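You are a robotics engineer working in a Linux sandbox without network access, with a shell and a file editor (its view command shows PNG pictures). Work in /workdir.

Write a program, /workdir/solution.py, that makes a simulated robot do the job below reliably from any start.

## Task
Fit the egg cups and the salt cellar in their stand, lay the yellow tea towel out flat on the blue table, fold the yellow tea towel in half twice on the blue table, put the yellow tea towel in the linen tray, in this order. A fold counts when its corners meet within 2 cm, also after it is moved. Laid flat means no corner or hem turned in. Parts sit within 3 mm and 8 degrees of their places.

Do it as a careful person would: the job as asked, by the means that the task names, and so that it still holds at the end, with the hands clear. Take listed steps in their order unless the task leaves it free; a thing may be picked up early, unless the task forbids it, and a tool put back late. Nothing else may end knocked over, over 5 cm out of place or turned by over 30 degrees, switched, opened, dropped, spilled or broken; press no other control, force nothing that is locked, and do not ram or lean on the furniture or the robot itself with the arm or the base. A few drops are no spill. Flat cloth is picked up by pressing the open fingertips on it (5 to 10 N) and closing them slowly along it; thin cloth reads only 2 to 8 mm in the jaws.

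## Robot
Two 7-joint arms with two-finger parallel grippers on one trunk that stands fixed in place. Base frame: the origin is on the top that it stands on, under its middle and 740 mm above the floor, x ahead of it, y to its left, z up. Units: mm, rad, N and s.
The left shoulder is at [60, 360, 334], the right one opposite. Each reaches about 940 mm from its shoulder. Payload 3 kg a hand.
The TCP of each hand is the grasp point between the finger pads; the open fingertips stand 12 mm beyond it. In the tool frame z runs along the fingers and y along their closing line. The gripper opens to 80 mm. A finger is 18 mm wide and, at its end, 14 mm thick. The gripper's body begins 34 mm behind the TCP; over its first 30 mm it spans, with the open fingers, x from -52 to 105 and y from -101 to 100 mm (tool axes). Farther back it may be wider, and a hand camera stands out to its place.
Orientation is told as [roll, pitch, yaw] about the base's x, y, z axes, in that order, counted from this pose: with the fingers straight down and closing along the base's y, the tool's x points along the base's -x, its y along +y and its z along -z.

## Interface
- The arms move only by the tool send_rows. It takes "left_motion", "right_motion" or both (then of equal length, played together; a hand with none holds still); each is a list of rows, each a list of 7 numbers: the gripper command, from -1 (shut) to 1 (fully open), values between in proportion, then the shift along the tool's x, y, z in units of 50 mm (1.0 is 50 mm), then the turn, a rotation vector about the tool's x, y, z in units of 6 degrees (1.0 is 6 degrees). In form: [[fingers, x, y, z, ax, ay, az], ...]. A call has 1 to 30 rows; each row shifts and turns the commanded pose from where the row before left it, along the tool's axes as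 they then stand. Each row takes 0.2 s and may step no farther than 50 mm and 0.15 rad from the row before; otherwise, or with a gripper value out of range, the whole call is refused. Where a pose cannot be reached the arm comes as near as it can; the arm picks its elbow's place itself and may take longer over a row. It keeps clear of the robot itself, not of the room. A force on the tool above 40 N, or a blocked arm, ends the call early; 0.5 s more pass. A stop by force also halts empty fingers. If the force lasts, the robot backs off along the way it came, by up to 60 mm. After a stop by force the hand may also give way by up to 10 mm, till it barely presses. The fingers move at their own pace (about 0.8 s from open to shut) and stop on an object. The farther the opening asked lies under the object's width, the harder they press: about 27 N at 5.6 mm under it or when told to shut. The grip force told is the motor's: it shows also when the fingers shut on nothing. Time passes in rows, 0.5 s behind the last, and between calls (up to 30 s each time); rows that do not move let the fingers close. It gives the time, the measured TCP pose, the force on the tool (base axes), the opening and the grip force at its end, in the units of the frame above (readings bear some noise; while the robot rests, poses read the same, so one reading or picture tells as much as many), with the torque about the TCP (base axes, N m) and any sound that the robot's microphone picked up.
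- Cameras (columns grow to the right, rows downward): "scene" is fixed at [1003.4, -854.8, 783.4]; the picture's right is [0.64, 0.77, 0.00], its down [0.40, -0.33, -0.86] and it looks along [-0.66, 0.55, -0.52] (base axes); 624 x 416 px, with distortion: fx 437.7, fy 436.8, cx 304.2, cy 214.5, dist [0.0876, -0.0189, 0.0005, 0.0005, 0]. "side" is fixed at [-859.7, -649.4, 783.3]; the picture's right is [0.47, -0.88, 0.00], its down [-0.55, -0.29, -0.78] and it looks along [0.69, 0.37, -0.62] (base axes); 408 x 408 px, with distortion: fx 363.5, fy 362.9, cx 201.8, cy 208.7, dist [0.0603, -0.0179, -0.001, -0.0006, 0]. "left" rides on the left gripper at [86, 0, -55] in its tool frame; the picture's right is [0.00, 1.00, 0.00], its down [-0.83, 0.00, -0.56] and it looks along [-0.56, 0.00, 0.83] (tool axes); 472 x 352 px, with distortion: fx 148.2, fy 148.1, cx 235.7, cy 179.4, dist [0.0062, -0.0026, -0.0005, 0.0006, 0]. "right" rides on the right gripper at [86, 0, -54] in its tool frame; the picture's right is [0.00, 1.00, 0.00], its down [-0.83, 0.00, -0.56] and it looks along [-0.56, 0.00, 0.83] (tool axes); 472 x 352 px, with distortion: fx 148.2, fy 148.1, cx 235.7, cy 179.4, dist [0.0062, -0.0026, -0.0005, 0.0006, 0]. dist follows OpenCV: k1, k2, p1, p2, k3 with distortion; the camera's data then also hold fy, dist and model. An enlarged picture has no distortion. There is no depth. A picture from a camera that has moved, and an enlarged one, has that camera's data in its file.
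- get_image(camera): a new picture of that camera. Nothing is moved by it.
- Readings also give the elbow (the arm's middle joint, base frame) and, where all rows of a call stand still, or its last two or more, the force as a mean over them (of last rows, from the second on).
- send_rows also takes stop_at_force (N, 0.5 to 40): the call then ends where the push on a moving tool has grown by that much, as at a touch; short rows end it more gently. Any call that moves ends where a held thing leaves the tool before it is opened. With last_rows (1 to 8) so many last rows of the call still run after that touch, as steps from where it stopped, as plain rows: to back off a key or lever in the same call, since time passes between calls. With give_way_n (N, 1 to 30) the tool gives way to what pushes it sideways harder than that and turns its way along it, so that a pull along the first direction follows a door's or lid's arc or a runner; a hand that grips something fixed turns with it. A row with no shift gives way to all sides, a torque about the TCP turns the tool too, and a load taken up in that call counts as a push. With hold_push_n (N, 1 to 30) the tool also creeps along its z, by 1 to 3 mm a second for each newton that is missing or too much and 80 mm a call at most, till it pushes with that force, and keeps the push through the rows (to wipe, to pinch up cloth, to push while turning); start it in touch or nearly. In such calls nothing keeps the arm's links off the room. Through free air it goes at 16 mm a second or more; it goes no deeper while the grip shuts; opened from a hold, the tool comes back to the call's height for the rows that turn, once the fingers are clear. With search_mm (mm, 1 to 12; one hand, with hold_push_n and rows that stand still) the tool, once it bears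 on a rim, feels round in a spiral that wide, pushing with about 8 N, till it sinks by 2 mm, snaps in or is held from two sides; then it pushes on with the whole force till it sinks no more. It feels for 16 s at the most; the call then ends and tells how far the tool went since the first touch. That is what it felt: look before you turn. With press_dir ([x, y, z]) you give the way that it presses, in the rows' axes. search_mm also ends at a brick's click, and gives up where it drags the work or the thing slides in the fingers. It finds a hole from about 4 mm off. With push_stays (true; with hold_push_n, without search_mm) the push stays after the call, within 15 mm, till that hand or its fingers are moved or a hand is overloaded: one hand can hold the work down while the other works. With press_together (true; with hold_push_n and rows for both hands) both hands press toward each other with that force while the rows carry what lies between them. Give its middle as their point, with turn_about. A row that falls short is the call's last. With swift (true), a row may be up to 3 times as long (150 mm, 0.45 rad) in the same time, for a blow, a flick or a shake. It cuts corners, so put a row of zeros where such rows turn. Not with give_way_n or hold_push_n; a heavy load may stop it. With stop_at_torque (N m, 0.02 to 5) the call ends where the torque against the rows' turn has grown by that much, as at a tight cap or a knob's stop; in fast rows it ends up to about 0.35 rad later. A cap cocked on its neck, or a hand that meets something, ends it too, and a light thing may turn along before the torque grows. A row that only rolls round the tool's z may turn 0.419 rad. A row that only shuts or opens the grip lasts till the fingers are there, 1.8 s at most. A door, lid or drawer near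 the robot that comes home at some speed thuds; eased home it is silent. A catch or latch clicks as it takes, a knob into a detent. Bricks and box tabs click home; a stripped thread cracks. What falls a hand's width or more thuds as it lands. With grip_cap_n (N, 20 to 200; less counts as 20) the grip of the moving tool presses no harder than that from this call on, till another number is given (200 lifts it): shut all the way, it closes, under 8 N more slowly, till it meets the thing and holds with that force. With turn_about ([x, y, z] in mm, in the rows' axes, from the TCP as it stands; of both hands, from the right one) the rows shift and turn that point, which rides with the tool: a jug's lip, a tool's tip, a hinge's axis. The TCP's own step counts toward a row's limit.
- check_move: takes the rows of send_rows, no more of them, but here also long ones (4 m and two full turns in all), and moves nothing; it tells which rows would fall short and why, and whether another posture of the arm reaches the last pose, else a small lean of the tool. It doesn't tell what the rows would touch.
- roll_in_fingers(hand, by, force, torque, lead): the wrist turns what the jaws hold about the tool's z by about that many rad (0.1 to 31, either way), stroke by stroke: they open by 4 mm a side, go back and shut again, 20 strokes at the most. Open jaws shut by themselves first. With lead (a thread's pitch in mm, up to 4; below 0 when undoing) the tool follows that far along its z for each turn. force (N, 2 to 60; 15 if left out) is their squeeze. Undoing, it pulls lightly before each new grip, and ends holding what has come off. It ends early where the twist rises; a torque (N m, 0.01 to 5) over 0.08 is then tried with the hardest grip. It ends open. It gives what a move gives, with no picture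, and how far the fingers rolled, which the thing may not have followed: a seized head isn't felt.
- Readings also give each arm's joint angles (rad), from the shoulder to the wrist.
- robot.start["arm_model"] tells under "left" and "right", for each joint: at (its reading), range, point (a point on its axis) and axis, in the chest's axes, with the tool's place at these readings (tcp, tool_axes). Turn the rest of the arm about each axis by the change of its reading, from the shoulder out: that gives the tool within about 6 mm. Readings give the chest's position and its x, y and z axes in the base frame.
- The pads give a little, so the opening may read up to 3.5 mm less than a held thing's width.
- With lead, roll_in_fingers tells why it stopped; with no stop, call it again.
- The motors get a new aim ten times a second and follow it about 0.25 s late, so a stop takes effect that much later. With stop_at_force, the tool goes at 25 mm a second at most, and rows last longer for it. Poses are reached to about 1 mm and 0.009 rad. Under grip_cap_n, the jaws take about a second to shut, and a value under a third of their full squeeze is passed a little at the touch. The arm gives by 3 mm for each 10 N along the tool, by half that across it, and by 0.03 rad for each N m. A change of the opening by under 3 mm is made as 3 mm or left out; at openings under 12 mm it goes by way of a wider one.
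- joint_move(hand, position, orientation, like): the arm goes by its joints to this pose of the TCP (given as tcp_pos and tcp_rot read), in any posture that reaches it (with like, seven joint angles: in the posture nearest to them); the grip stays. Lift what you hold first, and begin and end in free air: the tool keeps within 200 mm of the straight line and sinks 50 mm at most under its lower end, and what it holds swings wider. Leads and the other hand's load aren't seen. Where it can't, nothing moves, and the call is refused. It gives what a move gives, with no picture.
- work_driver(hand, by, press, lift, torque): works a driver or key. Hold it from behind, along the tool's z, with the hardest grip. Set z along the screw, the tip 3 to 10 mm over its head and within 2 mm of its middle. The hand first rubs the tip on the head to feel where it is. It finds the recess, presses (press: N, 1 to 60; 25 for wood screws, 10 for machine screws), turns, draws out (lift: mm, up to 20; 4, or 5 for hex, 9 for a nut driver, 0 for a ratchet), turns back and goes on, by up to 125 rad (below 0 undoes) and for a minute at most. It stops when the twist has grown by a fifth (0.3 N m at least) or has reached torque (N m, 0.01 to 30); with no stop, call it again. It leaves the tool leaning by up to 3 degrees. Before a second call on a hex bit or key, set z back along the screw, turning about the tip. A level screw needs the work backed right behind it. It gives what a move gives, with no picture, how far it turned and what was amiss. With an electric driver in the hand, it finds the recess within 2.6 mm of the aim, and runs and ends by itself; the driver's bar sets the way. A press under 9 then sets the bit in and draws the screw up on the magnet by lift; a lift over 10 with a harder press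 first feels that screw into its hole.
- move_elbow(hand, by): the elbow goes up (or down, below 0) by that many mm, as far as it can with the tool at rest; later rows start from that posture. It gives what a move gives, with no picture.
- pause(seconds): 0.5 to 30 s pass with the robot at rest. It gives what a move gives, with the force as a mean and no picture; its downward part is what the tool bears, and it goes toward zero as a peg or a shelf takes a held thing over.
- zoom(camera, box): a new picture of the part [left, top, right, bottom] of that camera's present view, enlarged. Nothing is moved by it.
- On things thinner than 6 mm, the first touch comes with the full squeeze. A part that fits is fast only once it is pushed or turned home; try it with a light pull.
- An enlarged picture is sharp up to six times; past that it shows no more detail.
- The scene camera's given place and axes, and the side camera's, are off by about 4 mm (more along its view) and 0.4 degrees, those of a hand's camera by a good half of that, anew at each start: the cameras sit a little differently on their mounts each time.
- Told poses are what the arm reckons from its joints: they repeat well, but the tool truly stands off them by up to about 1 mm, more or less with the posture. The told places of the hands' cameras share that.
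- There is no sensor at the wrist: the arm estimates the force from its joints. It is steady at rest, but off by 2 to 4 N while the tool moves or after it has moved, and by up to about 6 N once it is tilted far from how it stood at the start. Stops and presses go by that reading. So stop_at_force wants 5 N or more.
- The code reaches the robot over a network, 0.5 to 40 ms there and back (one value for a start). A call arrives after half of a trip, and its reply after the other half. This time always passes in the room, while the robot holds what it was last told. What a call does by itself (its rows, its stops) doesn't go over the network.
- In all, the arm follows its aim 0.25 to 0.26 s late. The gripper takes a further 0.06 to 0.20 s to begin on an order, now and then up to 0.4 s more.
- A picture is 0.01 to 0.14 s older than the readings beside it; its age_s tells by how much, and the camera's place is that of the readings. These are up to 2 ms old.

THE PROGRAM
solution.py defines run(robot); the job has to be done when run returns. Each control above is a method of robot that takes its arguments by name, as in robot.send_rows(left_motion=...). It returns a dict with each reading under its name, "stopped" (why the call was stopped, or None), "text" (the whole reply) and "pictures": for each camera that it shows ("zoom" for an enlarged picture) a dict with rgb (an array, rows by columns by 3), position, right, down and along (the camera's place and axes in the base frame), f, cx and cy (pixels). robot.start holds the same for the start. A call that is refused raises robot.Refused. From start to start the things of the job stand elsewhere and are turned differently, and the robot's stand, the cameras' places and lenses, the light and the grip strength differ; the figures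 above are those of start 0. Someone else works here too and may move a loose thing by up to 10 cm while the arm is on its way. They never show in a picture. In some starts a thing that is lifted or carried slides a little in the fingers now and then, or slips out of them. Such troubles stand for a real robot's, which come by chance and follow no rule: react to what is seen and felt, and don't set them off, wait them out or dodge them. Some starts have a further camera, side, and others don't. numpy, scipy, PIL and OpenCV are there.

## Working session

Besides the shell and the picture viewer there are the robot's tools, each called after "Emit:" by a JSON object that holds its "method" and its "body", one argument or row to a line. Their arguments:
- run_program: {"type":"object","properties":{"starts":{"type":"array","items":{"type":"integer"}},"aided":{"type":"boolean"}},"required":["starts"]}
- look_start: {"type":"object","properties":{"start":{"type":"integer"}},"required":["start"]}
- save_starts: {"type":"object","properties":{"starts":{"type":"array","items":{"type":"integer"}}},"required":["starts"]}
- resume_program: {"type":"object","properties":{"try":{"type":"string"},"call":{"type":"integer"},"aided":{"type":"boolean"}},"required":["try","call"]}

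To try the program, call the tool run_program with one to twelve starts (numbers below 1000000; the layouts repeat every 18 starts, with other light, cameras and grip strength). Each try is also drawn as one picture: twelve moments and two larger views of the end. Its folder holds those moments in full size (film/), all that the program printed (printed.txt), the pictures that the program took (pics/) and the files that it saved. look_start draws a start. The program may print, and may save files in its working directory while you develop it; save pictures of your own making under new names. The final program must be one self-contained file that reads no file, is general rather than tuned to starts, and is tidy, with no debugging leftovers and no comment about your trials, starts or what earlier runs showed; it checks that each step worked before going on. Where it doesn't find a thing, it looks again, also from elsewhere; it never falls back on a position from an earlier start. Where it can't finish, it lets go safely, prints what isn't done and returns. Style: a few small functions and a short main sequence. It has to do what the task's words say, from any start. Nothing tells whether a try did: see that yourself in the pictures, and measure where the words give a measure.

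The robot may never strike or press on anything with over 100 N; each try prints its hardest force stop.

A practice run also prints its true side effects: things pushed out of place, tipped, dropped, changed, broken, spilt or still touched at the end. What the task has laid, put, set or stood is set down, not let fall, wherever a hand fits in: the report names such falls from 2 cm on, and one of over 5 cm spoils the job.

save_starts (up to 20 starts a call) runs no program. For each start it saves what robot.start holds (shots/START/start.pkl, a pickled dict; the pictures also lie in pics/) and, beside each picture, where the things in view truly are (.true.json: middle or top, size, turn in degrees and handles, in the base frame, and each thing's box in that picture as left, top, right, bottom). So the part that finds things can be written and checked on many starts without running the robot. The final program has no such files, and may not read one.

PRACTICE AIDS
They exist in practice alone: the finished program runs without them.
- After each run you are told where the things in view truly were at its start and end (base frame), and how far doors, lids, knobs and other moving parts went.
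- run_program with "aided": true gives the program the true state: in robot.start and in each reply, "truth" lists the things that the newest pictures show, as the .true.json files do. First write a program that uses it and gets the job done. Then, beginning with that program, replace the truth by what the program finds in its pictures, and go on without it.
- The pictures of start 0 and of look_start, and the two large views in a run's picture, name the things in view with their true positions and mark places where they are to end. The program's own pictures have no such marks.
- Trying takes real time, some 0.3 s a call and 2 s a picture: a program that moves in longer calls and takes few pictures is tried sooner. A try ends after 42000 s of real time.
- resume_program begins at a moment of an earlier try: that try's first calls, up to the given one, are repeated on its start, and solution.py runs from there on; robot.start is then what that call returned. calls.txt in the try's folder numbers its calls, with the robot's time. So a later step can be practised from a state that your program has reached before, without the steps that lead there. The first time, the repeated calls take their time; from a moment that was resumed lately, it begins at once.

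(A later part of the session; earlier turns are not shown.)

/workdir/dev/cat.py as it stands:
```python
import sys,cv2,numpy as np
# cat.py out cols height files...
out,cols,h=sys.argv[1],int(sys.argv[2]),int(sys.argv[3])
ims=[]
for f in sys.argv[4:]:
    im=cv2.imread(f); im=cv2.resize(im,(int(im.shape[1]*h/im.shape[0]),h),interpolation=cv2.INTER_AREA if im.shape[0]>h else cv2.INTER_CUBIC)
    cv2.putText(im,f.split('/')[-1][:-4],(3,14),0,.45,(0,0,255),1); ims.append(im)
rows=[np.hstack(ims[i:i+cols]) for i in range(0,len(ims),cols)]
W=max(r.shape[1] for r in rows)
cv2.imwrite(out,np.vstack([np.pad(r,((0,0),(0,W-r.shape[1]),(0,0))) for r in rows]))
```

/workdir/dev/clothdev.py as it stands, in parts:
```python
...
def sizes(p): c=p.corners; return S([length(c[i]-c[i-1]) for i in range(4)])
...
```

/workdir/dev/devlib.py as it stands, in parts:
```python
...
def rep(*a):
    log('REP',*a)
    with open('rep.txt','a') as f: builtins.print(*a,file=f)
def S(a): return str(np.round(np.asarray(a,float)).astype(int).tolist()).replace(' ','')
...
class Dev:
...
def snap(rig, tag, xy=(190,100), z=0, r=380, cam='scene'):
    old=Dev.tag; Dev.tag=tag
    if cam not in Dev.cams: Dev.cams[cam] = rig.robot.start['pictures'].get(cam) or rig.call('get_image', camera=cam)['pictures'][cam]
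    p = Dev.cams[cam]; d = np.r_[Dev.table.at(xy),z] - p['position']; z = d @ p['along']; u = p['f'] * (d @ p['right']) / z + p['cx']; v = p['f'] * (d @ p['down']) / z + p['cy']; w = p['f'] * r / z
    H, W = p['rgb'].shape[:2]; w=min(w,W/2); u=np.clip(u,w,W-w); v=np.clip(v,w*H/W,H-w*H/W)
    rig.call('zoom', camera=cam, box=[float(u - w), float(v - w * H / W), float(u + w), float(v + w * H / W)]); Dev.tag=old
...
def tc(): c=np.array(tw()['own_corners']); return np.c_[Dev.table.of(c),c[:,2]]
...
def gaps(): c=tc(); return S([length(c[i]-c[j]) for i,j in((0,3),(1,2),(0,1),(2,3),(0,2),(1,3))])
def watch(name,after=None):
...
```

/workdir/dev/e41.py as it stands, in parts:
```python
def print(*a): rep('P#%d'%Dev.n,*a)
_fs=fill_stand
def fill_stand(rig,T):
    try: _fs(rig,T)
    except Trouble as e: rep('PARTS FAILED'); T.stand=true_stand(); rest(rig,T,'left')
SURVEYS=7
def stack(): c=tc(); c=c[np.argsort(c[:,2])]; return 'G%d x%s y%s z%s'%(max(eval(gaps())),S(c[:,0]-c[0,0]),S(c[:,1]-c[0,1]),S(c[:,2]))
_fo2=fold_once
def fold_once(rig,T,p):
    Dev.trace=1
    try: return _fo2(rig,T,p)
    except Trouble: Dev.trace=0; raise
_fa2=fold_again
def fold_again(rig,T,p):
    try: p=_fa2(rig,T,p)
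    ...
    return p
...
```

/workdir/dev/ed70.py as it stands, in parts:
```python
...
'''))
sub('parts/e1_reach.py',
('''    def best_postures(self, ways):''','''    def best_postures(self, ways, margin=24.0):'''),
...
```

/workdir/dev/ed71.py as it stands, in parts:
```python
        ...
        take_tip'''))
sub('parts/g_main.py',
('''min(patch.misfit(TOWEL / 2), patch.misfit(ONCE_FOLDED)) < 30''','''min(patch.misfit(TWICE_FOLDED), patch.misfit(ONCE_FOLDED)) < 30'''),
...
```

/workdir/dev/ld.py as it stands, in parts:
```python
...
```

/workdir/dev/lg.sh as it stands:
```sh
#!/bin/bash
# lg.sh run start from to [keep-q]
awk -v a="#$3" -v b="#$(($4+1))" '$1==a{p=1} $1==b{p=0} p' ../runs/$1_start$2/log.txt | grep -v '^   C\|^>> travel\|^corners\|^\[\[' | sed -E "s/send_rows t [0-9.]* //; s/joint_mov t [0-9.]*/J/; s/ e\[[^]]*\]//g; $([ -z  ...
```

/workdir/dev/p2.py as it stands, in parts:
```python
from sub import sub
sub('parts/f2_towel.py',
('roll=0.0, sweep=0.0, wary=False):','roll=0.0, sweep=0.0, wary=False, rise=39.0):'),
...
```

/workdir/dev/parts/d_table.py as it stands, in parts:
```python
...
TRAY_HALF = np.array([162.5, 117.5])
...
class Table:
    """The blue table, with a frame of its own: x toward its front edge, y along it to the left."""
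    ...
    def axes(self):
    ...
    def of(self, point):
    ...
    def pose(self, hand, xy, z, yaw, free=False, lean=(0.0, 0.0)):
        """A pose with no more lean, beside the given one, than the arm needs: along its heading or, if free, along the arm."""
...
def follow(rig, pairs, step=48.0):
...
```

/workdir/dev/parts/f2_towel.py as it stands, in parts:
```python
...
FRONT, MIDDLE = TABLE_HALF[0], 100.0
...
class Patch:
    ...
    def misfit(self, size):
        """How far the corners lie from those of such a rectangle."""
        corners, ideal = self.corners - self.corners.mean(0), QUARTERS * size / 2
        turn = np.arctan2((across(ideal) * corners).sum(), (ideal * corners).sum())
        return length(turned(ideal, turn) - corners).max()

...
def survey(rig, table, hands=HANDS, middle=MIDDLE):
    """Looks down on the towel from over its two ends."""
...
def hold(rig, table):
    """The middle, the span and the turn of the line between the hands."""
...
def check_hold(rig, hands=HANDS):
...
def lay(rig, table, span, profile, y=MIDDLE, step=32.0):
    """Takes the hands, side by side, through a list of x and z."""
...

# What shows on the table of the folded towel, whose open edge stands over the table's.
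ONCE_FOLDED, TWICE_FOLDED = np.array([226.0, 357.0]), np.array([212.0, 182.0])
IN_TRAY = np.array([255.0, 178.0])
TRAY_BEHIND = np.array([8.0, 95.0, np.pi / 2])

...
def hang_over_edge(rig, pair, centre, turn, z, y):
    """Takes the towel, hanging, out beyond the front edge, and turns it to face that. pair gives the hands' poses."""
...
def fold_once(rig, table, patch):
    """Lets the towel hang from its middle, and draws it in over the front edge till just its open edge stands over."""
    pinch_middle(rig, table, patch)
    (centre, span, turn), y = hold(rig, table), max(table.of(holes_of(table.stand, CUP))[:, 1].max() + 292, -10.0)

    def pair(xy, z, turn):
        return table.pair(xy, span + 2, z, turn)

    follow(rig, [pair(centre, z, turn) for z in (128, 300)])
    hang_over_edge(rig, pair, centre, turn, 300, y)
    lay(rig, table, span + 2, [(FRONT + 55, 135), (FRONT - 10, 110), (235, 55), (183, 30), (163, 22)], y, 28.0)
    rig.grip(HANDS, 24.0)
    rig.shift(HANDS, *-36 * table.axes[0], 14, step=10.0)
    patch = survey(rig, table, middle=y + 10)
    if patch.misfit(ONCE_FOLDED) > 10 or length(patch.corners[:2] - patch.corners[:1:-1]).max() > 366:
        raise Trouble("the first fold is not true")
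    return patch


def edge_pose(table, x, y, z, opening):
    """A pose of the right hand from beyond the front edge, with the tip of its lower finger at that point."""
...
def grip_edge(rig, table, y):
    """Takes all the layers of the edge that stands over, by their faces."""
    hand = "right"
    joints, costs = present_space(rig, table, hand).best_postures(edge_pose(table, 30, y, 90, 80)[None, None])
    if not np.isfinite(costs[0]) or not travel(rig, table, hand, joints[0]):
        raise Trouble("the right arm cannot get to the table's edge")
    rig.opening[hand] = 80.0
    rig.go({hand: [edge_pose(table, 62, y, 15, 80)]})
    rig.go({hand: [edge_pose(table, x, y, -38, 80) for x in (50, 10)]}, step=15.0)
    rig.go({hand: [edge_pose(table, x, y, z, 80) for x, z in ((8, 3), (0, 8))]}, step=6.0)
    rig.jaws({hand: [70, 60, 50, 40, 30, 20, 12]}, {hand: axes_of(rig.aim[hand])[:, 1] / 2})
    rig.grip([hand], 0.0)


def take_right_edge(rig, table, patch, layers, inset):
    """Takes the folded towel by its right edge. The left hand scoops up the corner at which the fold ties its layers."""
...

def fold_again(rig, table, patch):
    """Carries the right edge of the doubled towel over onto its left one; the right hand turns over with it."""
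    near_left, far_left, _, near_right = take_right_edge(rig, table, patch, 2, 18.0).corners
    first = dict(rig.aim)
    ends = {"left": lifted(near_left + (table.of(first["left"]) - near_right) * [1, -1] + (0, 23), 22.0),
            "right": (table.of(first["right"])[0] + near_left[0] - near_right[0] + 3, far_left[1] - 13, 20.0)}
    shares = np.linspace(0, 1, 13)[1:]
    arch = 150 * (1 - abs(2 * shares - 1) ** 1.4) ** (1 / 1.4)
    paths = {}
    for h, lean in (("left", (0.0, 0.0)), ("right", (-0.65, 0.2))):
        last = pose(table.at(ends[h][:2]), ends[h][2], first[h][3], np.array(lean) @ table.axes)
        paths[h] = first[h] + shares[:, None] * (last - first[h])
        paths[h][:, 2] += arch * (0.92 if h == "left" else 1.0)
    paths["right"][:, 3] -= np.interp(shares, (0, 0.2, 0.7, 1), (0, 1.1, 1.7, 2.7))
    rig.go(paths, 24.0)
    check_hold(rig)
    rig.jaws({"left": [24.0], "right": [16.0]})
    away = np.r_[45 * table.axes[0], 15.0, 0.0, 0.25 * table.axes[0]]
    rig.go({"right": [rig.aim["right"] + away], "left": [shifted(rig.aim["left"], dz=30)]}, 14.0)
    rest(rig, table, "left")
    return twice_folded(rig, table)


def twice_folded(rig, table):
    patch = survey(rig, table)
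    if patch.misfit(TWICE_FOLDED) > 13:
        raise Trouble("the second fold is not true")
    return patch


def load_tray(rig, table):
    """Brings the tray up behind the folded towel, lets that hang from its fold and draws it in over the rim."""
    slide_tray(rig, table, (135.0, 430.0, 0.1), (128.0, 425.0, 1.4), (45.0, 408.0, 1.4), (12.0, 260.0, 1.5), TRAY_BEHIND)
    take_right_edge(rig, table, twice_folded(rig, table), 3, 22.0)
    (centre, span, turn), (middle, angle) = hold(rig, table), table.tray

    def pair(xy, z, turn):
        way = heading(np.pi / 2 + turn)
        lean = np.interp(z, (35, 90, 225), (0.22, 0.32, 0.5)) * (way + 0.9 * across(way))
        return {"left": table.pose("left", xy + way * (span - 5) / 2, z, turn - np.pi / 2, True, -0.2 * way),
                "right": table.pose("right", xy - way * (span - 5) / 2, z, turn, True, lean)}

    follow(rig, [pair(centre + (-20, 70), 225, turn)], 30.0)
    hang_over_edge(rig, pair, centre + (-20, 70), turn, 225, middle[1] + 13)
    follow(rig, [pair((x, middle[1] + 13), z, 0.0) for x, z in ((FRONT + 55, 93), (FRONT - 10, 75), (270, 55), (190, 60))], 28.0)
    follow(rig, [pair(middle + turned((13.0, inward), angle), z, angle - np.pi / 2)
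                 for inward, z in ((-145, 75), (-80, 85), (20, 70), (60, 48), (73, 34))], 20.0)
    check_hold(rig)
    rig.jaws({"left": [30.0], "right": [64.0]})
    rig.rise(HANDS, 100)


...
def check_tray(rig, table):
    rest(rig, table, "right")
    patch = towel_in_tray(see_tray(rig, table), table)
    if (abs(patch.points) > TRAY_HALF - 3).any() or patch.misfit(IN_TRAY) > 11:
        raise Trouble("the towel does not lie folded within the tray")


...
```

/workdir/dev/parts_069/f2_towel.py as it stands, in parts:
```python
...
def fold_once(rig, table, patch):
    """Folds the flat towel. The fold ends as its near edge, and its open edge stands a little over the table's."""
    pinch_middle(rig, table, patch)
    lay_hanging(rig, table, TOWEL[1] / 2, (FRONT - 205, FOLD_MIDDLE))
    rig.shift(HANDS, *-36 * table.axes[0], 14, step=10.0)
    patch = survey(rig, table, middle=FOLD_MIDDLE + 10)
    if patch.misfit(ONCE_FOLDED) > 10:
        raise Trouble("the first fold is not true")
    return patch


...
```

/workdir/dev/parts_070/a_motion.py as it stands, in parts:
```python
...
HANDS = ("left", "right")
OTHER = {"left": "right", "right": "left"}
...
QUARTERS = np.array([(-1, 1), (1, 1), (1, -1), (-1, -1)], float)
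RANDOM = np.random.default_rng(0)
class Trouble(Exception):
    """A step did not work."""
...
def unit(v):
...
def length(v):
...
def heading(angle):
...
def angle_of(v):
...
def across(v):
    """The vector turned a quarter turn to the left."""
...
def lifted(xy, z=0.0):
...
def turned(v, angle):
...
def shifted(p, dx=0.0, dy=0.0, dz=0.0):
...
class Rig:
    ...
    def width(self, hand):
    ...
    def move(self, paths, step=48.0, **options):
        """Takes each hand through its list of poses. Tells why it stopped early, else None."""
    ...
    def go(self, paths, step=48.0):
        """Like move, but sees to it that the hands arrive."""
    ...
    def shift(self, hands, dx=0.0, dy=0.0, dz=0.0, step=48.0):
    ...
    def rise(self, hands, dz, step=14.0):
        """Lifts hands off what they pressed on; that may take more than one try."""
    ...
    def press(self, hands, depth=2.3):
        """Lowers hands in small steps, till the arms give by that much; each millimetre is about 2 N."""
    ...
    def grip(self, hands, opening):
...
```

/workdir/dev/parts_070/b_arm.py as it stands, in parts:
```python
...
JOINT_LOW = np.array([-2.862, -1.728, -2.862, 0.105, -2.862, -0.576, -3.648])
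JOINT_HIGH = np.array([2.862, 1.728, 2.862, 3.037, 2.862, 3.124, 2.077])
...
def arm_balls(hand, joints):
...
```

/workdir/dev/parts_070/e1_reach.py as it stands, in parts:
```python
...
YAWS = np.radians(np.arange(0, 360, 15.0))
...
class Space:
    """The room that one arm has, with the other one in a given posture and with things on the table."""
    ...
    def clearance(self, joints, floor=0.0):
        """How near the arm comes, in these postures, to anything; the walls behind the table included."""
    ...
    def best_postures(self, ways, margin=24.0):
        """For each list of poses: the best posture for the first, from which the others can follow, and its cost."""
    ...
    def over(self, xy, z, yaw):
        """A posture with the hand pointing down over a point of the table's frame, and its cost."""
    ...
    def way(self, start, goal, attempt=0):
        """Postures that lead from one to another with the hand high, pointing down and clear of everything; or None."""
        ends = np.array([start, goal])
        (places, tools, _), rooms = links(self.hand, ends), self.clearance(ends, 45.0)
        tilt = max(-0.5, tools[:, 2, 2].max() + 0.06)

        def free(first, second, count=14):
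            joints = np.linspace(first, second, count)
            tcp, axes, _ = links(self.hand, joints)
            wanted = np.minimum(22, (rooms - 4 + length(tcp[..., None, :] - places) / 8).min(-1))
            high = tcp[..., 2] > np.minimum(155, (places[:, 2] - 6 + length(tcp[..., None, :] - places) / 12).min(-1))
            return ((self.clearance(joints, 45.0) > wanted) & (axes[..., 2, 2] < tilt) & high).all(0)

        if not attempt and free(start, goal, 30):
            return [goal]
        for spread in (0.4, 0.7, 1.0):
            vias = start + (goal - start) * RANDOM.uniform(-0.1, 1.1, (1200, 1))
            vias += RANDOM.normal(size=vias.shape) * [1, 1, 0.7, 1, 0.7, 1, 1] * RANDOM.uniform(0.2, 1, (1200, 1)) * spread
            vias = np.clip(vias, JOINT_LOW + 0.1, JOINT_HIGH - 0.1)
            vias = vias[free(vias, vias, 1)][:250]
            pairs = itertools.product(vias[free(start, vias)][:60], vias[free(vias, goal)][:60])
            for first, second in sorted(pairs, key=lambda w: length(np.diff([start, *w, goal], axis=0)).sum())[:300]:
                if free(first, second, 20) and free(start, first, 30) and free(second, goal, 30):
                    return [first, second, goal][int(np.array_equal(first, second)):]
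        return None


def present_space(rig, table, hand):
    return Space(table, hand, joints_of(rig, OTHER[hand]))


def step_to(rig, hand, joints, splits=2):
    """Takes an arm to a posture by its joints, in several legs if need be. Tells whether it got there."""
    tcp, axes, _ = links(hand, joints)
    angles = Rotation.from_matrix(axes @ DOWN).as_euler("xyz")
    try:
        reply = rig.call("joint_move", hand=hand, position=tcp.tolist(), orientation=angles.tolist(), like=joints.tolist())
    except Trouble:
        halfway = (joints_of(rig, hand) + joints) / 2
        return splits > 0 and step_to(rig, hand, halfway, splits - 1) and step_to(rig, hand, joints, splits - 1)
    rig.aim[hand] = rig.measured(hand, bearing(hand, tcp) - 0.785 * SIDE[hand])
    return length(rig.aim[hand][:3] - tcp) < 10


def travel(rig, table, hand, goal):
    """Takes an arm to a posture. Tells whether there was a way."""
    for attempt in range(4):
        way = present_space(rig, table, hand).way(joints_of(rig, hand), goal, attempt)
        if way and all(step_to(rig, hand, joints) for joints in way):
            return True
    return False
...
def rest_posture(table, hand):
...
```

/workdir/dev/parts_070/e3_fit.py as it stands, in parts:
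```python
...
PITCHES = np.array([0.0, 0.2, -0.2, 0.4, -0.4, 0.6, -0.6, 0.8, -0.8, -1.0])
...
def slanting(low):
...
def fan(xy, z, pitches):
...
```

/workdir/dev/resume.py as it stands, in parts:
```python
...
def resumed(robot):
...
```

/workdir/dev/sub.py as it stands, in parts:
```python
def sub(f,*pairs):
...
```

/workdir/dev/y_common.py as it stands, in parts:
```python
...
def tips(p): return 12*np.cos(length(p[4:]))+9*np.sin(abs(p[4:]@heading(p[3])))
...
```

```bash
cd /workdir/dev; cp -r parts parts_077; cat > p1.py <<'E'
from sub import sub
sub('parts/f2_towel.py',
('''        """How far the corners lie from those of such a rectangle."""
        corners, ideal = self.corners - self.corners.mean(0), QUARTERS * size / 2
''','''        """How far the corners lie from those of such a rectangle, as much of it as is over the table."""
        corners = self.corners.copy()
        for far, near in ((1, 0), (2, 3)):
            side = corners[far] - corners[near]
            corners[far] += unit(side) * max(0.0, size[0] - length(side)) * (self.tips[far, 0] > FRONT - 6)
        corners, ideal = corners - corners.mean(0), QUARTERS * size / 2
'''),
('''# What shows on the table of the folded towel, whose open edge stands over the table's.
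ONCE_FOLDED, TWICE_FOLDED = np.array([226.0, 357.0]), np.array([212.0, 182.0])
IN_TRAY = np.array([255.0, 178.0])
''','''ONCE_FOLDED, TWICE_FOLDED = np.array([257.0, 355.0]), np.array([256.0, 179.0])
SLANT = 0.13
'''),
('''draws it in over the front edge till just its open edge stands over."""''','''draws it in over the front edge till just one corner stands over."""'''),
('''    hang_over_edge(rig, pair, centre, turn, 300, y)
    lay(rig, table, span + 2, [(FRONT + 55, 135), (FRONT - 10, 110), (235, 55), (183, 30), (163, 22)], y, 28.0)
    rig.grip(HANDS, 24.0)
    rig.shift(HANDS, *-36 * table.axes[0], 14, step=10.0)
''','''    hang_over_edge(rig, pair, centre, turn, 300, y + 30)
    follow(rig, [pair((FRONT + 55, y + 30), 135, 0.0)] + [pair((143, y) + out * heading(SLANT), z, SLANT)
                                                          for out, z in ((215, 110), (72, 55), (20, 30), (0, 22))], 28.0)
    check_hold(rig)
    rig.grip(HANDS, 24.0)
    rig.shift(HANDS, *-36 * heading(SLANT + table.angle), 14, step=10.0)
'''),
('''    if patch.misfit(ONCE_FOLDED) > 10 or length(patch.corners[:2] - patch.corners[:1:-1]).max() > 366:''','''    if patch.misfit(ONCE_FOLDED) > 10:'''),
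('''for x in (50, 10)]}, step=15.0)
    rig.go({hand: [edge_pose(table, x, y, z, 80) for x, z in ((8, 3), (0, 8))]}, step=6.0)''','''for x in (60, 8)]}, step=15.0)
    rig.go({hand: [edge_pose(table, x, y, z, 80) for x, z in ((6, 3), (0, 8))]}, step=6.0)'''),
('''edge_pose(table, 62, y, 15, 80)''','''edge_pose(table, 72, y, 15, 80)'''),
('''    near_left, far_left, _, near_right = take_right_edge(rig, table, patch, 2, 18.0).corners
    first = dict(rig.aim)
    ends = {"left": lifted(near_left + (table.of(first["left"]) - near_right) * [1, -1] + (0, 23), 22.0),
            "right": (table.of(first["right"])[0] + near_left[0] - near_right[0] + 3, far_left[1] - 13, 20.0)}
''','''    near_left, far_left, _, near_right = take_right_edge(rig, table, patch, 2, 16.0).corners
    first, turn = dict(rig.aim), angle_of(-across(near_left - near_right))
    grips = {h: turned(table.of(first[h]) - near_right, -turn) for h in HANDS}
    ends = {"left": lifted(near_left + turned(grips["left"] * [1, -1] + (0, 23), turn), 22.0),
            "right": lifted(near_left + (grips["right"][0] + 3) * unit(far_left - near_left) - 18 * across(heading(turn)), 25.0)}
'''),
('''    if patch.misfit(TWICE_FOLDED) > 13:
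        raise Trouble("the second fold is not true")
    return patch
''','''    if patch.misfit(TWICE_FOLDED) > 13:
        raise Trouble("the second fold is not true")
    return patch


def draw_to_edge(rig, table, patch):
    """Sets the fingertips on the folded towel, by its fold, and draws it along till that stands over the front edge."""
    hand, (far, near) = "right", patch.corners[2:]
    along = unit(far - near)
    low = table.pose(hand, near + 165 * along + 18 * across(along), 24, angle_of(across(along)))
    rig.opening[hand] = 44.0
    rig.go({hand: [shifted(low, dz=70)]})
    rig.go({hand: [low]}, step=18.0)
    rig.press([hand], 1.6)
    rig.move({hand: [shifted(rig.aim[hand], *(FRONT + 42 - TWICE_FOLDED[0] - near[0]) * along @ table.axes)]}, step=5.0)
    rig.rise([hand], 40)
'''),
('''    take_right_edge(rig, table, twice_folded(rig, table), 3, 22.0)
    (centre, span, turn), (middle, angle) = hold(rig, table), table.tray
''','''    take_right_edge(rig, table, twice_folded(rig, table), 3, 22.0)
    (centre, span, turn), (middle, angle) = hold(rig, table), table.tray
    aside = 108 - span / 2
'''),
('''turn, 225, middle[1] + 13)
    follow(rig, [pair((x, middle[1] + 13), z, 0.0)''','''turn, 225, middle[1] + aside)
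    follow(rig, [pair((x, middle[1] + aside), z, 0.0)'''),
('''turned((13.0, inward), angle)''','''turned((aside, inward), angle)'''),
('''(20, 70), (60, 48), (73, 34))''','''(10, 70), (49, 48), (62, 34))'''),
('''"right": [64.0]})
    rig.rise(HANDS, 100)
''','''"right": [56.0]})
    rig.rise(HANDS, 36)
    rig.shift(HANDS, *70 * table.axes[0], 80)
'''),
('''(abs(patch.points) > TRAY_HALF - 3).any() or patch.misfit(IN_TRAY) > 11''','''(abs(patch.points) > TRAY_HALF).any() or patch.misfit(TWICE_FOLDED) > 11'''),
)
sub('parts/g_main.py',('''            fold_again(rig, table, patch)
''','''            draw_to_edge(rig, table, fold_again(rig, table, patch))
'''))
E
python3 p1.py; sed -i 's/IN_TRAY/TWICE_FOLDED/' e41.py t42.py
cat > e49.py <<'E'
def stack(): c=tc(); return 'G%d x%s y%s z%s'%(max(eval(gaps())),S(c[:,0]),S(c[:,1]),S(c[:,2]))
def print(*a): rep('P#%d'%Dev.n,*a)
watch('take_right_edge',lambda r,rig,*a: rep('grips',rig.width('left'),rig.width('right'),stack()))
watch('twice_folded',lambda r,rig,*a: rep('F2',stack(),S(r.corners)))
watch('draw_to_edge')
watch('towel_in_tray',lambda p,v,T: rep('intray',sizes(p),'m%d'%p.misfit(TWICE_FOLDED),S(p.points.min(0)),S(p.points.max(0))))
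@guarded
def run(robot):
    rig,T=resumed(robot); rig.camera_error=dict(left=np.array([-4.2,.1]),right=np.array([1.7,1.]))
    p=fold_once(rig,T,survey(rig,T)); rep('F1',stack(),S(p.corners))
    draw_to_edge(rig,T,fold_again(rig,T,p)); load_tray(rig,T); snap(rig,'loaded',T.tray[0],0,220); rep('LD',stack()); check_tray(rig,T); rep('END',stack())
E
./build.sh cupdev.py clothdev.py resume.py e49.py
```

```text
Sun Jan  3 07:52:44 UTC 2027
```

Emit:
{"method": "resume_program", "body": {
  "try": "029_start115",
  "call": 309,
  "aided": true
}}

```text
start 115: the program ran to its end; ended at 747 s after 117 calls; force stops 3, the hardest at 49 N; side effects: none; picture: runs/078_start115/film.png
truly, at the start (base frame, mm): egg cup stand middle [238.0, -251.0, 8.0], turned -89.0 degrees; banded egg cup middle [-16.0, -155.0, 26.0], turned 48.0 degrees; banded egg cup middle [132.0, -134.0, 26.0], turned 50.0 degrees; banded egg cup middle [337.0, -92.0, 26.0], turned -60.0 degrees; banded egg cup middle [78.0, -209.0, 26.0], turned -65.0 degrees; blue salt cellar middle [414.0, -118.0, 35.0], turned 86.0 degrees; yellow tea towel middle [-417.0, -422.0, 23.0], its own corners [[-261.0, -449.0, 1.0], [-377.0, -443.0, 1.0], [-454.0, -329.0, 24.0], [-500.0, -543.0, 1.0]], 25% lying open; linen tray inside top [625.0, 361.0, 5.0], turned -117.0 degrees
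truly, at the end (base frame, mm): egg cup stand middle [241.0, -248.0, 8.0], turned -89.0 degrees; banded egg cup middle [279.0, -207.0, 34.0], turned 3.0 degrees; banded egg cup middle [202.0, -289.0, 34.0], turned 171.0 degrees; banded egg cup middle [281.0, -288.0, 34.0], turned -150.0 degrees; banded egg cup middle [199.0, -208.0, 34.0], turned -50.0 degrees; blue salt cellar middle [241.0, -248.0, 43.0], turned 116.0 degrees; yellow tea towel middle [352.0, 183.0, 8.0], its own corners [[331.0, 40.0, 10.0], [330.0, 35.0, 6.0], [330.0, 36.0, 8.0], [339.0, 36.0, 8.0]], 26% lying open; blue table top [290.0, 134.0, 0.0], turned -135.0 degrees; linen tray inside top [357.0, 194.0, 5.0], turned -45.0 degrees; linen tray middle [357.0, 194.0, 15.0], turned 135.0 degrees
```

```bash
cd /workdir/runs/078_start115; cat rep.txt; ls *.png | tr '\n' ' '
```

```text
F#6 z[8,2,1,1] off[2,8,3,4] tip[5,12,1,2] m5 
!46 N  #13 pinch_middle
pmid l2.6/31 r2.6/31
sv#26 A0.49 [359,253,360,232] m3
FOLD1 [7,8]
F1 G357 x[400,358,355,398] y[-110,244,240,-107] z[-1,1,7,5] [[108,218],[360,243],[377,-117],[145,-140]]
ptak l2.0/30
grips 2.0 3.0 G352 x[388,358,355,387] y[-105,244,240,-103] z[29,1,7,30]
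sv#52 A0.26 [179,262,181,254] m2
F2 G11 x[361,357,355,366] y[245,249,245,245] z[10,1,3,2] [[106,227],[367,250],[377,69],[124,49]]
tray #78 [6,91,90]
sv#82 A0.24 [181,245,188,226] m4
F2 G17 x[376,364,362,371] y[254,261,257,258] z[12,1,3,1] [[126,215],[367,256],[378,68],[153,37]]
ptak l3.3/20
grips 3.3 6.3 G18 x[378,366,363,374] y[252,260,255,256] z[12,1,3,1]
LD G9 x[96,98,98,104] y[-37,-42,-41,-35] z[10,6,8,8]
intray [180,253,177,255] m2 [-144,-98] [126,92]
END G9 x[96,98,98,104] y[-37,-42,-41,-35] z[10,6,8,8]
film.png s01__s.png s02__l.png s03__r.png s04__l.png s05__r.png s06_fold_once_l.png s07_fold_once_r.png s08_twice_folded_l.png s09_twice_folded_r.png s10_see_tray_l.png s11_see_tray_l.png s12_twice_folded_l.png s13_twice_folded_r.png s14_loaded_s.png s15_loaded_s.png s16_see_tray_l.png 
```

```bash
cd /workdir/dev; cat mon.sh; R=../runs/078_start115; ./mon.sh 2 420 $R/s08_twice_folded_l.png $R/s09_twice_folded_r.png $R/s13_twice_folded_r.png $R/s16_see_tray_l.png; ./lg.sh 078 115 52 62 "" 200
```

```text
#!/bin/bash
# mon.sh cols height files... : montage, or a blank picture
rm -f /workdir/dev/v.png; c=$1; h=$2; shift 2; F=$(ls "$@" 2>/dev/null); [ -n "$F" ] && python3 /workdir/dev/cat.py /workdir/dev/v.png $c $h $F
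#52 s09_twice_folded_r
REP sv#52 A0.26 [179,262,181,254] m2
REP F2 G11 x[361,357,355,366] y[245,249,245,245] z[10,1,3,2] [[106,227],[367,250],[377,69],[124,49]]
>> draw_to_edge
#53 r [287 79 93 94 0.1 0.0] F[1,1,0] w44.2/0.0 
#54 r [288 79 24 94 0.1 0.1] F[0,0,0] w44.2/0.0 
#55 r [288 79 23 94 0.2 0.1] F[0,-1,0] w44.2/0.0 
#56 r [288 79 20 94 0.2 0.1] F[1,-1,1] w44.2/0.0 
#57 r [288 79 20 94 0.1 0.1] F[1,-1,1] w44.2/0.0 
#58 r [288 79 19 94 0.1 0.1] F[0,-1,2] w44.2/0.0 
#59 r [288 79 18 94 0.1 0.1] F[0,-2,3] w44.2/0.1 
#60 r [288 79 18 94 0.1 0.2] F[0,-2,4] w44.2/0.1 
#61 r [324 82 17 94 0.1 0.1] F[-1,0,0] w44.2/0.2 
#62 r [325 82 57 94 0.2 0.1] F[-1,-2,-3] w44.2/0.0 
>> load_tray
>> slide_tray
```

View /workdir/dev/v.png

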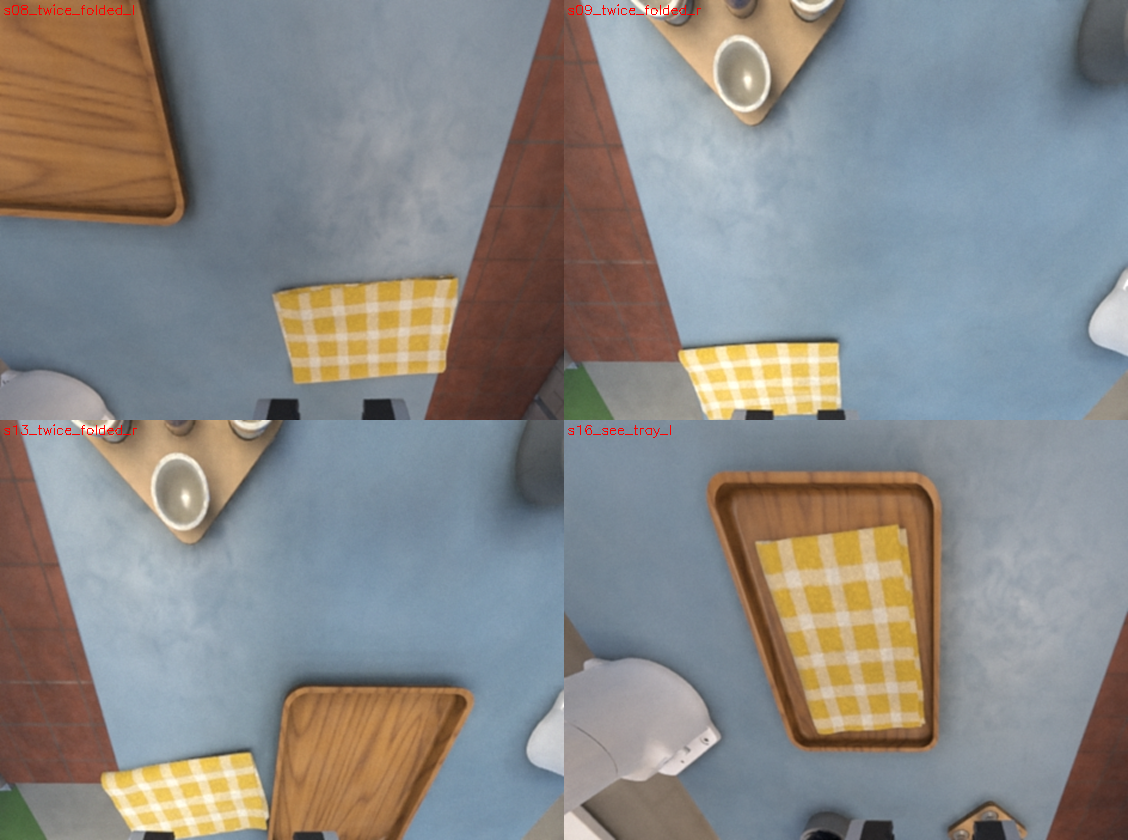

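```bash
cd /workdir/dev; python3 t31.py 077 190 | cut -c1-150 | head -40; cat > t49.py <<'E'
from ld import *
T=Table((290,205),-np.pi/4)
xy=np.array([-91.,-206])
for hand in HANDS:
    sp=Space(T,hand,rest_posture(T,OTHER[hand]))
    rows=fan(xy,45.,PITCHES); low=rows.reshape(-1,6)
    j,c=sp.best_postures(np.stack(slanting(low),1)); c=c.reshape(len(rows),-1)
    print(hand,c.min(1).round(),np.degrees(YAWS[c.argmin(1)]))
    k=c.argmin(); print(j[k],sp.clearance(j[k]),bool(sp.way(j[k],rest_posture(T,hand))))
E
python3 t49.py
```

```text
== 190
3 survey_par e229,-413,8 b-42,-520,26 b113,-402,26 b299,-103,26 b127,-267,26 s206,-200,35
   survey #3 t9 True stand [-3,1] seated 0 c2 c2 c2 c2 s1
17 refit_stan e227,-373,8
27 refit_stan b195,-415,114
30 seat_part_ b188,-415,51
35 refit_stan b188,-413,34
   seat #35 l p0.2 1 off 1 z34
46 refit_stan b266,-412,115
49 seat_part_ b270,-410,52
54 refit_stan b270,-410,34
   seat #54 l p0.2 2 off 1 z34
66 refit_stan b269,-333,114
69 seat_part_ b266,-331,52
74 refit_stan b266,-330,34
   seat #74 l p0.0 3 off 1 z34
   P#84 the part is not in the fingers
88 survey_par b16,-553,26
   survey #93 t141 True stand [-3,0] seated 3 c4 s2
120 refit_stan s227,-379,122
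123 seat_part_ s229,-371,62
128 refit_stan s228,-371,43
   seat #128 l p0.2 4 off 1 z43
   survey #149 t304 True stand [0,1] seated 4 c4
   survey #169 t389 True stand [-1,1] seated 4 c3
   survey #206 t535 True stand [-1,1] seated 4 c4
   survey #224 t625 True stand [-1,1] seated 2 cL14 cL16 cL6
   P#256 the part is not in the fingers
261 survey_par b21,-560,26
   survey #267 t751 True stand [0,1] seated 4 c1
   PARTS FAILED
left [65. 23. 20. 15. 13. 13.  4. 89.  3.  4.] [210.  15. 195.   0. 195. 225. 195. 195. 195. 180.]
[ 2.53  0.92 -0.6   1.43 -0.12  1.45 -0.84] 47.44113604460077 False
right [inf 66. 70. 26. 26. 45. 46. 85.  1.  2.] [  0. 225.  45. 210.  30.  75. 255. 315. 120. 150.]
[2.16 0.11 0.06 2.57 0.1  1.26 0.07] 38.33397037581973 False
```

```bash
cd /workdir/dev; cat > p2.py <<'E'
from sub import sub
s=open('parts/e1_reach.py').read()
a=s.index('        if not attempt and free(start, goal, 30):'); b=s.index('def present_space')
s=s[:a]+'''        if not attempt and free(start, goal, 30):
            return [goal]
        way = grow_way(start, goal, free)
        return way and shortened(way, free)


def grow_way(start, goal, free):
    """A list of postures from one to another, by legs that are free: two trees of them grow till they meet."""
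    trees = [[start]], [[goal]]
    for spread in np.linspace(0.4, 2.0, 14):
        for tree in trees:
            aims = start + (goal - start) * RANDOM.uniform(-0.1, 1.1, (240, 1))
            aims += RANDOM.normal(size=aims.shape) * [1, 1, 0.6, 1, 0.6, 1, 1] * RANDOM.uniform(0.2, spread, (240, 1))
            tips = np.array([way[-1] for way in tree])
            roots = length(aims[:, None] - tips).argmin(1)
            steps = unit(aims - tips[roots]) * RANDOM.uniform(0.2, 1.0, (240, 1))
            vias = np.clip(tips[roots] + steps, JOINT_LOW + 0.1, JOINT_HIGH - 0.1)
            tree += [tree[k] + [via] for k, via, able in zip(roots, vias, free(tips[roots], vias, 8)) if able]
        first, second = [np.array([way[-1] for way in tree]) for tree in trees]
        mates = length(first[:, None] - second).argmin(1)
        close = np.argsort(length(first - second[mates]))[:120]
        ways = [trees[0][k] + trees[1][mates[k]][::-1] for k in close[free(first[close], second[mates[close]], 20)]]
        if ways:
            return min(ways, key=lambda way: length(np.diff(way, axis=0)).sum())
    return None


def shortened(way, free):
    """A way without its start, and without the postures that can be left out; one between its ends stays."""
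    way, kept = np.array(way), [0]
    while kept[-1] < len(way) - 1:
        later = np.arange(kept[-1] + 1, len(way) - (kept == [0] and len(way) > 2))
        kept.append(later[free(way[kept[-1]], way[later], 30)].max(initial=later[0]))
    return list(way[kept[1:]])


'''+s[b:]
open('parts/e1_reach.py','w').write(s)
E
python3 p2.py; cat > t49.py <<'E'
from ld import *
import time
T=Table((290,205),-np.pi/4)
xy=np.array([-91.,-206])
for hand in HANDS:
    sp=Space(T,hand,rest_posture(T,OTHER[hand]))
    rows=fan(xy,45.,PITCHES); low=rows.reshape(-1,6)
    j,c=sp.best_postures(np.stack(slanting(low),1))
    for k in np.argsort(c)[:40:6]:
        t=time.time(); w=sp.way(j[k],rest_posture(T,hand)); print(hand,int(c[k]),j[k],w and len(w),'%.1f'%(time.time()-t))
print(rest_posture(T,'right'),rest_posture(T,'left'))
E
python3 t49.py
```

```text
left 2 [ 2.53  0.92 -0.6   1.43 -0.12  1.45 -0.84] 4 1.4
left 5 [ 2.66  0.72 -0.69  1.81 -0.11  1.03 -1.04] None 1.7
left 11 [ 2.42  1.07 -0.63  1.15  0.04  1.69 -0.74] 5 1.0
left 17 [ 2.77  0.56 -0.76  2.15 -0.41  0.61 -1.24] None 1.7
left 21 [ 2.55  0.69 -0.45  1.84  2.55 -0.5   1.68] None 1.9
left 23 [1.63 0.31 0.12 2.3  1.3  0.43 1.07] 2 0.1
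left 26 [ 1.44  0.33  0.32  2.31  1.24  0.38 -2.04] 1 0.0
right 0 [2.16 0.11 0.06 2.57 0.1  1.26 0.07] 2 0.6
right 2 [ 1.7   0.14  0.64  2.56 -0.08  1.27  0.07] 3 0.5
right 25 [ 1.14  0.11  0.46  2.81 -2.5  -0.52  0.47] 2 0.1
right 46 [-2.23  0.24 -0.58  2.91  2.35 -0.52 -3.35] 2 0.1
right 65 [ 2.    0.03 -0.06  2.76 -2.72 -0.47  0.77] 2 0.1
right 87 [ 1.5   0.18  1.07  2.6  -0.35  1.28 -3.15] 3 1.1
right 117 [ 0.03  0.56  0.83  2.91 -2.66 -0.41 -2.74] 3 0.4
[-2.59 -0.58 -0.4   2.26 -0.22  1.43 -0.02] [-0.34  0.1   0.32  1.77 -0.03  1.27 -2.37]
```

```bash
cd /workdir/runs; for f in 06[5-9]_start*/log.txt 07*_start*/log.txt; do awk -v f=${f%%/*} '/^>> /{if($2!="travel"&&$2!="survey"&&$2!="pinch")t=$2} /^#.*blocked/{match($0,/\((left|right) hand\): the arm was blocked \([^)]*/); print f,$1,t,substr($0,RSTART+1,1),substr($0,RSTART+35,RLENGTH-35)}' $f; done | awk '{k=$1" "$3" "$4" "$5" "$6" "$7" "$8" "$9; if(!(k in s)){s[k]=$2; o[n++]=k} c[k]++} END{for(i=0;i<n;i++)print o[i],s[o[i]],c[o[i]]}' | cut -c1-120; grep -h "^P#" 07[017]_start*/rep.txt 065_start*/rep.txt | sed 's/.*because //' | cut -c1-70 | sort | uniq -c | sort -rn
```

```text
065_start178 pinch_corners r arm near the robot's body #784 1
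065_start179 pinch_corners r arm near the robot's body #449 1
077_start180 survey_parts l pper arm on something outside #247 1
077_start180 survey_parts #      #248 1
077_start181 hang_over_edge l rm near the other arm #874 3
077_start185 look_closely l rm near the robot's body #87 2
077_start188 lay_out l orearm on something outside  #329 1
077_start188 stretch l orearm on something outside  #775 1
077_start189 hang_over_edge l rm near the other arm #460 3
077_start190 hang_over_edge l rm near the other arm #904 3
     15 the part is not in the fingers
      9 the towel does not lie flat
      8 the towel slipped out of the fingers
      5 a hand cannot get to its place
      4 the towel does not lie folded within the tray
      4 the second fold is not true
      4 the arm cannot bring an egg cup to its place
      3 stopped in row 2 (left hand): the arm was blocked (arm near the other 
      3 no arm can get at an egg cup
      3 a corner of the towel cannot be picked up
      2 the salt cellar is no longer where it was
      2 the hands do not hold the long edge of the towel
      2 the first fold is not true
      2 stopped in row 3 (right hand): the force on the tool passed its limit 
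      2 stopped in row 1 (left hand): the force on the tool passed its limit a
      1 two corners of the towel cannot be got
      1 the stand is no longer where it was
      1 the right arm cannot get to the table's edge
      1 the fingers met something on their way to an egg cup
      1 stopped in row 7 (left hand): the arm was blocked (forearm on somethin
      1 stopped in row 3 (right hand): the arm was blocked (arm near the robot
      1 stopped in row 1 (right hand): the force on the tool passed its limit 
      1 stopped in row 1 (left hand): the arm was blocked (arm near the robot'
      1 P#982 The job is not done: the tray cannot be brought to its place
      1 P#977 The job is not done: the towel is not folded and in the tray
      1 P#642 The job is not done: the towel is not folded and in the tray
      1 P#525 The job is not done: the towel is not folded and in the tray
      1 P#509 The job is not done: the towel is not folded and in the tray
      1 P#1031 The job is not done: the towel is not folded and in the tray
```

```bash
cd /workdir/dev; ./lg.sh 077 180 244 249 q 330; ./lg.sh 077 188 772 776 q 330; echo; ./lg.sh 077 189 926 930 q 250;  for r in 077 071 070 065; do for f in ../runs/${r}_start*/rep.txt; do grep -H -B1 "cannot get to its place\|passed its limit" $f | cut -c9-110; done; done
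```

```text
#244 J l [-313 -319 380 -270 0.0 0.1] F[0,-1,0] w55.7/0.1 q[2.31,-0.8,-0.0,2.65,-0.0,1.29,-3.2] 
#245 s58_survey_parts_l
NO WAY
#246 l [-314 -318 420 -269 -0.1 -0.0] F[0,-1,-1] w55.7/0.0 q[2.31,-0.81,-0.0,2.55,0.0,1.4,-3.2] 
#247 J l [-267 -260 463 -176 -17 3.0] F[0,-1,0] w55.7/0.0 q[1.8,-0.85,0.07,2.44,0.29,1.74,-2.0] stopped (left hand): the arm was blocked (upper arm on something outside); the commanded p
#248 J l [-226 -251 461 -170 -17 0.3] F[-1,-1,0] w55.7/0.0 q[1.76,-0.83,-0.01,2.45,0.24,1.71,-2.0] stopped (left hand): the arm was blocked; the commanded pose is now the measured one
#249 J l [-132 -247 453 -157 -16 -2.8] F[0,-1,-1] w55.7/0.0 q[1.53,-0.68,-0.01,2.37,0.22,1.63,-2.03] 
#772 l [202 292 388 -90 -0.2 0.0] F[-1,0,0] w2.6/23 q[1.07,-0.6,-0.51,2.42,-0.29,1.27,-0.84] r [199 -93 389 90 0.0 -0.1] F[0,0,0] w1.8/18 q[0.4,-0.55,0.02,2.46,0.01,1.23,-1.16] 
#773 move_elbo t 1311 l [202 292 387 -90 0.0 0.0] F[0,-1,0] w2.6/23 q[0.99,-0.57,-0.44,2.43,-0.25,1.25,-0.89] 
>> stretch
#774 l [201 297 387 -90 -0.1 0.0] F[1,-1,-1] w2.6/23 q[0.98,-0.58,-0.45,2.44,-0.25,1.25,-0.89] r [200 -97 389 90 0.1 -0.1] F[-1,0,0] w1.8/19 q[0.4,-0.55,0.02,2.46,0.01,1.23,-1.17] 
#775 l [201 334 387 -90 -0.1 -0.1] F[-1,-3,0] w2.6/23 q[0.93,-0.65,-0.47,2.47,-0.29,1.28,-0.94] r [199 -135 389 89 -0.8 -0.7] F[-1,2,1] w1.8/18 q[0.36,-0.59,-0.04,2.48,-0.03,1.26,-1.23] stopped in row 5 (left hand): the arm was blocked (forearm on something outside); the comm
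REP span 470
#776 l [39 327 30 -90 -0.0 27] F[0,-5,0] w2.6/23 q[1.48,0.2,-0.66,2.94,-0.49,0.44,-0.28] r [39 -127 29 90 0.1 -31] F[-3,1,1] w1.8/18 q[0.64,0.18,0.07,2.91,-0.82,0.6,-0.07] 

#926 l [173 35 15 0.8 -0.2 5.3] F[0,2,1] w11.8/0.1 q[0.66,0.45,-0.08,2.5,-0.3,0.19,0.12] 
#927 l [174 35 16 0.8 -0.2 5.3] F[0,1,1] w4.2/8.3 q[0.66,0.45,-0.08,2.5,-0.3,0.19,0.12] 
#928 l [174 35 16 0.8 -0.2 5.3] F[0,2,1] w8.0/0.3 q[0.66,0.45,-0.08,2.5,-0.3,0.19,0.12] 
#929 l [174 35 16 0.8 -0.2 5.3] F[0,2,1] w3.0/28 q[0.66,0.45,-0.08,2.5,-0.3,0.19,0.12] 
#930 l [173 35 32 0.8 -0.2 5.3] F[-2,1,-3] w3.0/28 q[0.65,0.39,-0.07,2.52,-0.29,0.23,0.11] 
REP ptak l3.0/28
>> grip_edge
NO WAY
REP P#930 Beginning again with the towel, because the right arm cannot get to the table's edge
>> drop_towel
077_start183/rep.txt-F2 G51 x[0,7,-5,-1] y[0,-6,-18,-19] z[-12,-5,31,35]
077_start183/rep.txt:P#612 Beginning again with the towel, because stopped in row 1 (left hand): the f
065_start169/rep.txt-e16 a94
065_start169/rep.txt:P#432 Beginning again with the towel, because a hand cannot get to its place

065_start169/rep.txt-e16 a94
065_start169/rep.txt:P#459 Beginning again with the towel, because a hand cannot get to its place

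065_start169/rep.txt-e16 a90
065_start169/rep.txt:P#486 Beginning again with the towel, because a hand cannot get to its place
065_start172/rep.txt-!48 N  #172 pinch_tip
065_start172/rep.txt:P#172 Beginning again with the towel, because stopped in row 3 (right hand): the 

065_start172/rep.txt-!63 N  #428 lay_out
065_start172/rep.txt:P#428 Beginning again with the towel, because stopped in row 1 (left hand): the f

065_start172/rep.txt-!48 N  #505 pinch_tip
065_start172/rep.txt:P#505 Beginning again with the towel, because stopped in row 1 (right hand): the 
065_start174/rep.txt-pfol l4.4/27 r4.2/18
065_start174/rep.txt:P#494 Beginning again with the towel, because a hand cannot get to its place

065_start174/rep.txt-pfol l4.3/26 r3.6/27
065_start174/rep.txt:P#897 Beginning again with the towel, because a hand cannot get to its place
065_start176/rep.txt-!56 N  #311 pinch_corners
065_start176/rep.txt:P#311 Beginning again with the towel, because stopped in row 3 (right hand): the 
```

```bash
cd /workdir/dev; cat > t50.py <<'E'
from ld import *
A,C=Table((210,-100),0),Table((290,205),-np.pi/4)
for T,q in ((A,[0.93,-0.65,-0.47,2.47,-0.29,1.28,-0.94]),(A,[0.95,-0.64,-0.43,2.62,-0.4,1.22,-0.8]),(A,[0.46,-0.58,-0.11,2.52,-0.05,1.28,-1.19]),(A,[0.65,-0.59,-0.23,2.48,-0.13,1.24,-1.07]),(C,[1.8,-0.85,0.07,2.44,0.29,1.74,-2.0]),(C,[1.76,-0.83,-0.01,2.45,0.24,1.71,-2.0]),(C,[2.31,-0.8,-0.0,2.65,-0.0,1.29,-3.2])):
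    b=arm_balls('left',np.array(q)); p=T.of(b); i,j=(p[:,0]-b[:,3]).argmin(),(p[:,1]+b[:,3]).argmax(); print(i,p[i].round(),int(b[i,2]),int(p[i,0]-b[i,3]),'|',j,p[j].round(),int(b[j,2]),int(p[j,1]+b[j,3]))
E
python3 t50.py; ./lg.sh 077 180 240 243 q 200
```

```text
5 [-225.  546.] 644 -283 | 6 [-173.  631.] 615 689
5 [-225.  543.] 645 -283 | 6 [-168.  626.] 619 684
5 [-258.  466.] 646 -316 | 6 [-221.  563.] 640 620
5 [-248.  495.] 647 -306 | 6 [-203.  587.] 634 645
5 [-419.   74.] 601 -477 | 6 [-328.  125.] 607 182
5 [-414.   65.] 608 -472 | 6 [-328.  124.] 607 181
0 [-342.  -56.] 334 -402 | 6 [-228.  118.] 613 176
#240 l [227 -311 133 -210 10 -5.8] F[-1,-2,-2] w55.7/0.0 q[1.17,0.47,0.11,2.05,-0.1,0.43,-3.1] 
>> refit_stand
#241 s57_refit_stand_l
refit [-0.3,0.5] -0.0
REP seat #241 l p0.2 5 off 1 z34
>> survey_parts
#242 J l [41 -108 224 -202 -17 18] F[-1,-1,-1] w55.7/0.0 q[1.51,-0.11,-0.37,2.45,-0.24,1.2,-3.03] 
#243 J l [-344 -163 313 -239 -51 21] F[0,0,0] w55.7/0.1 q[2.4,-1.01,-0.67,2.93,0.21,1.72,-2.82] 
```

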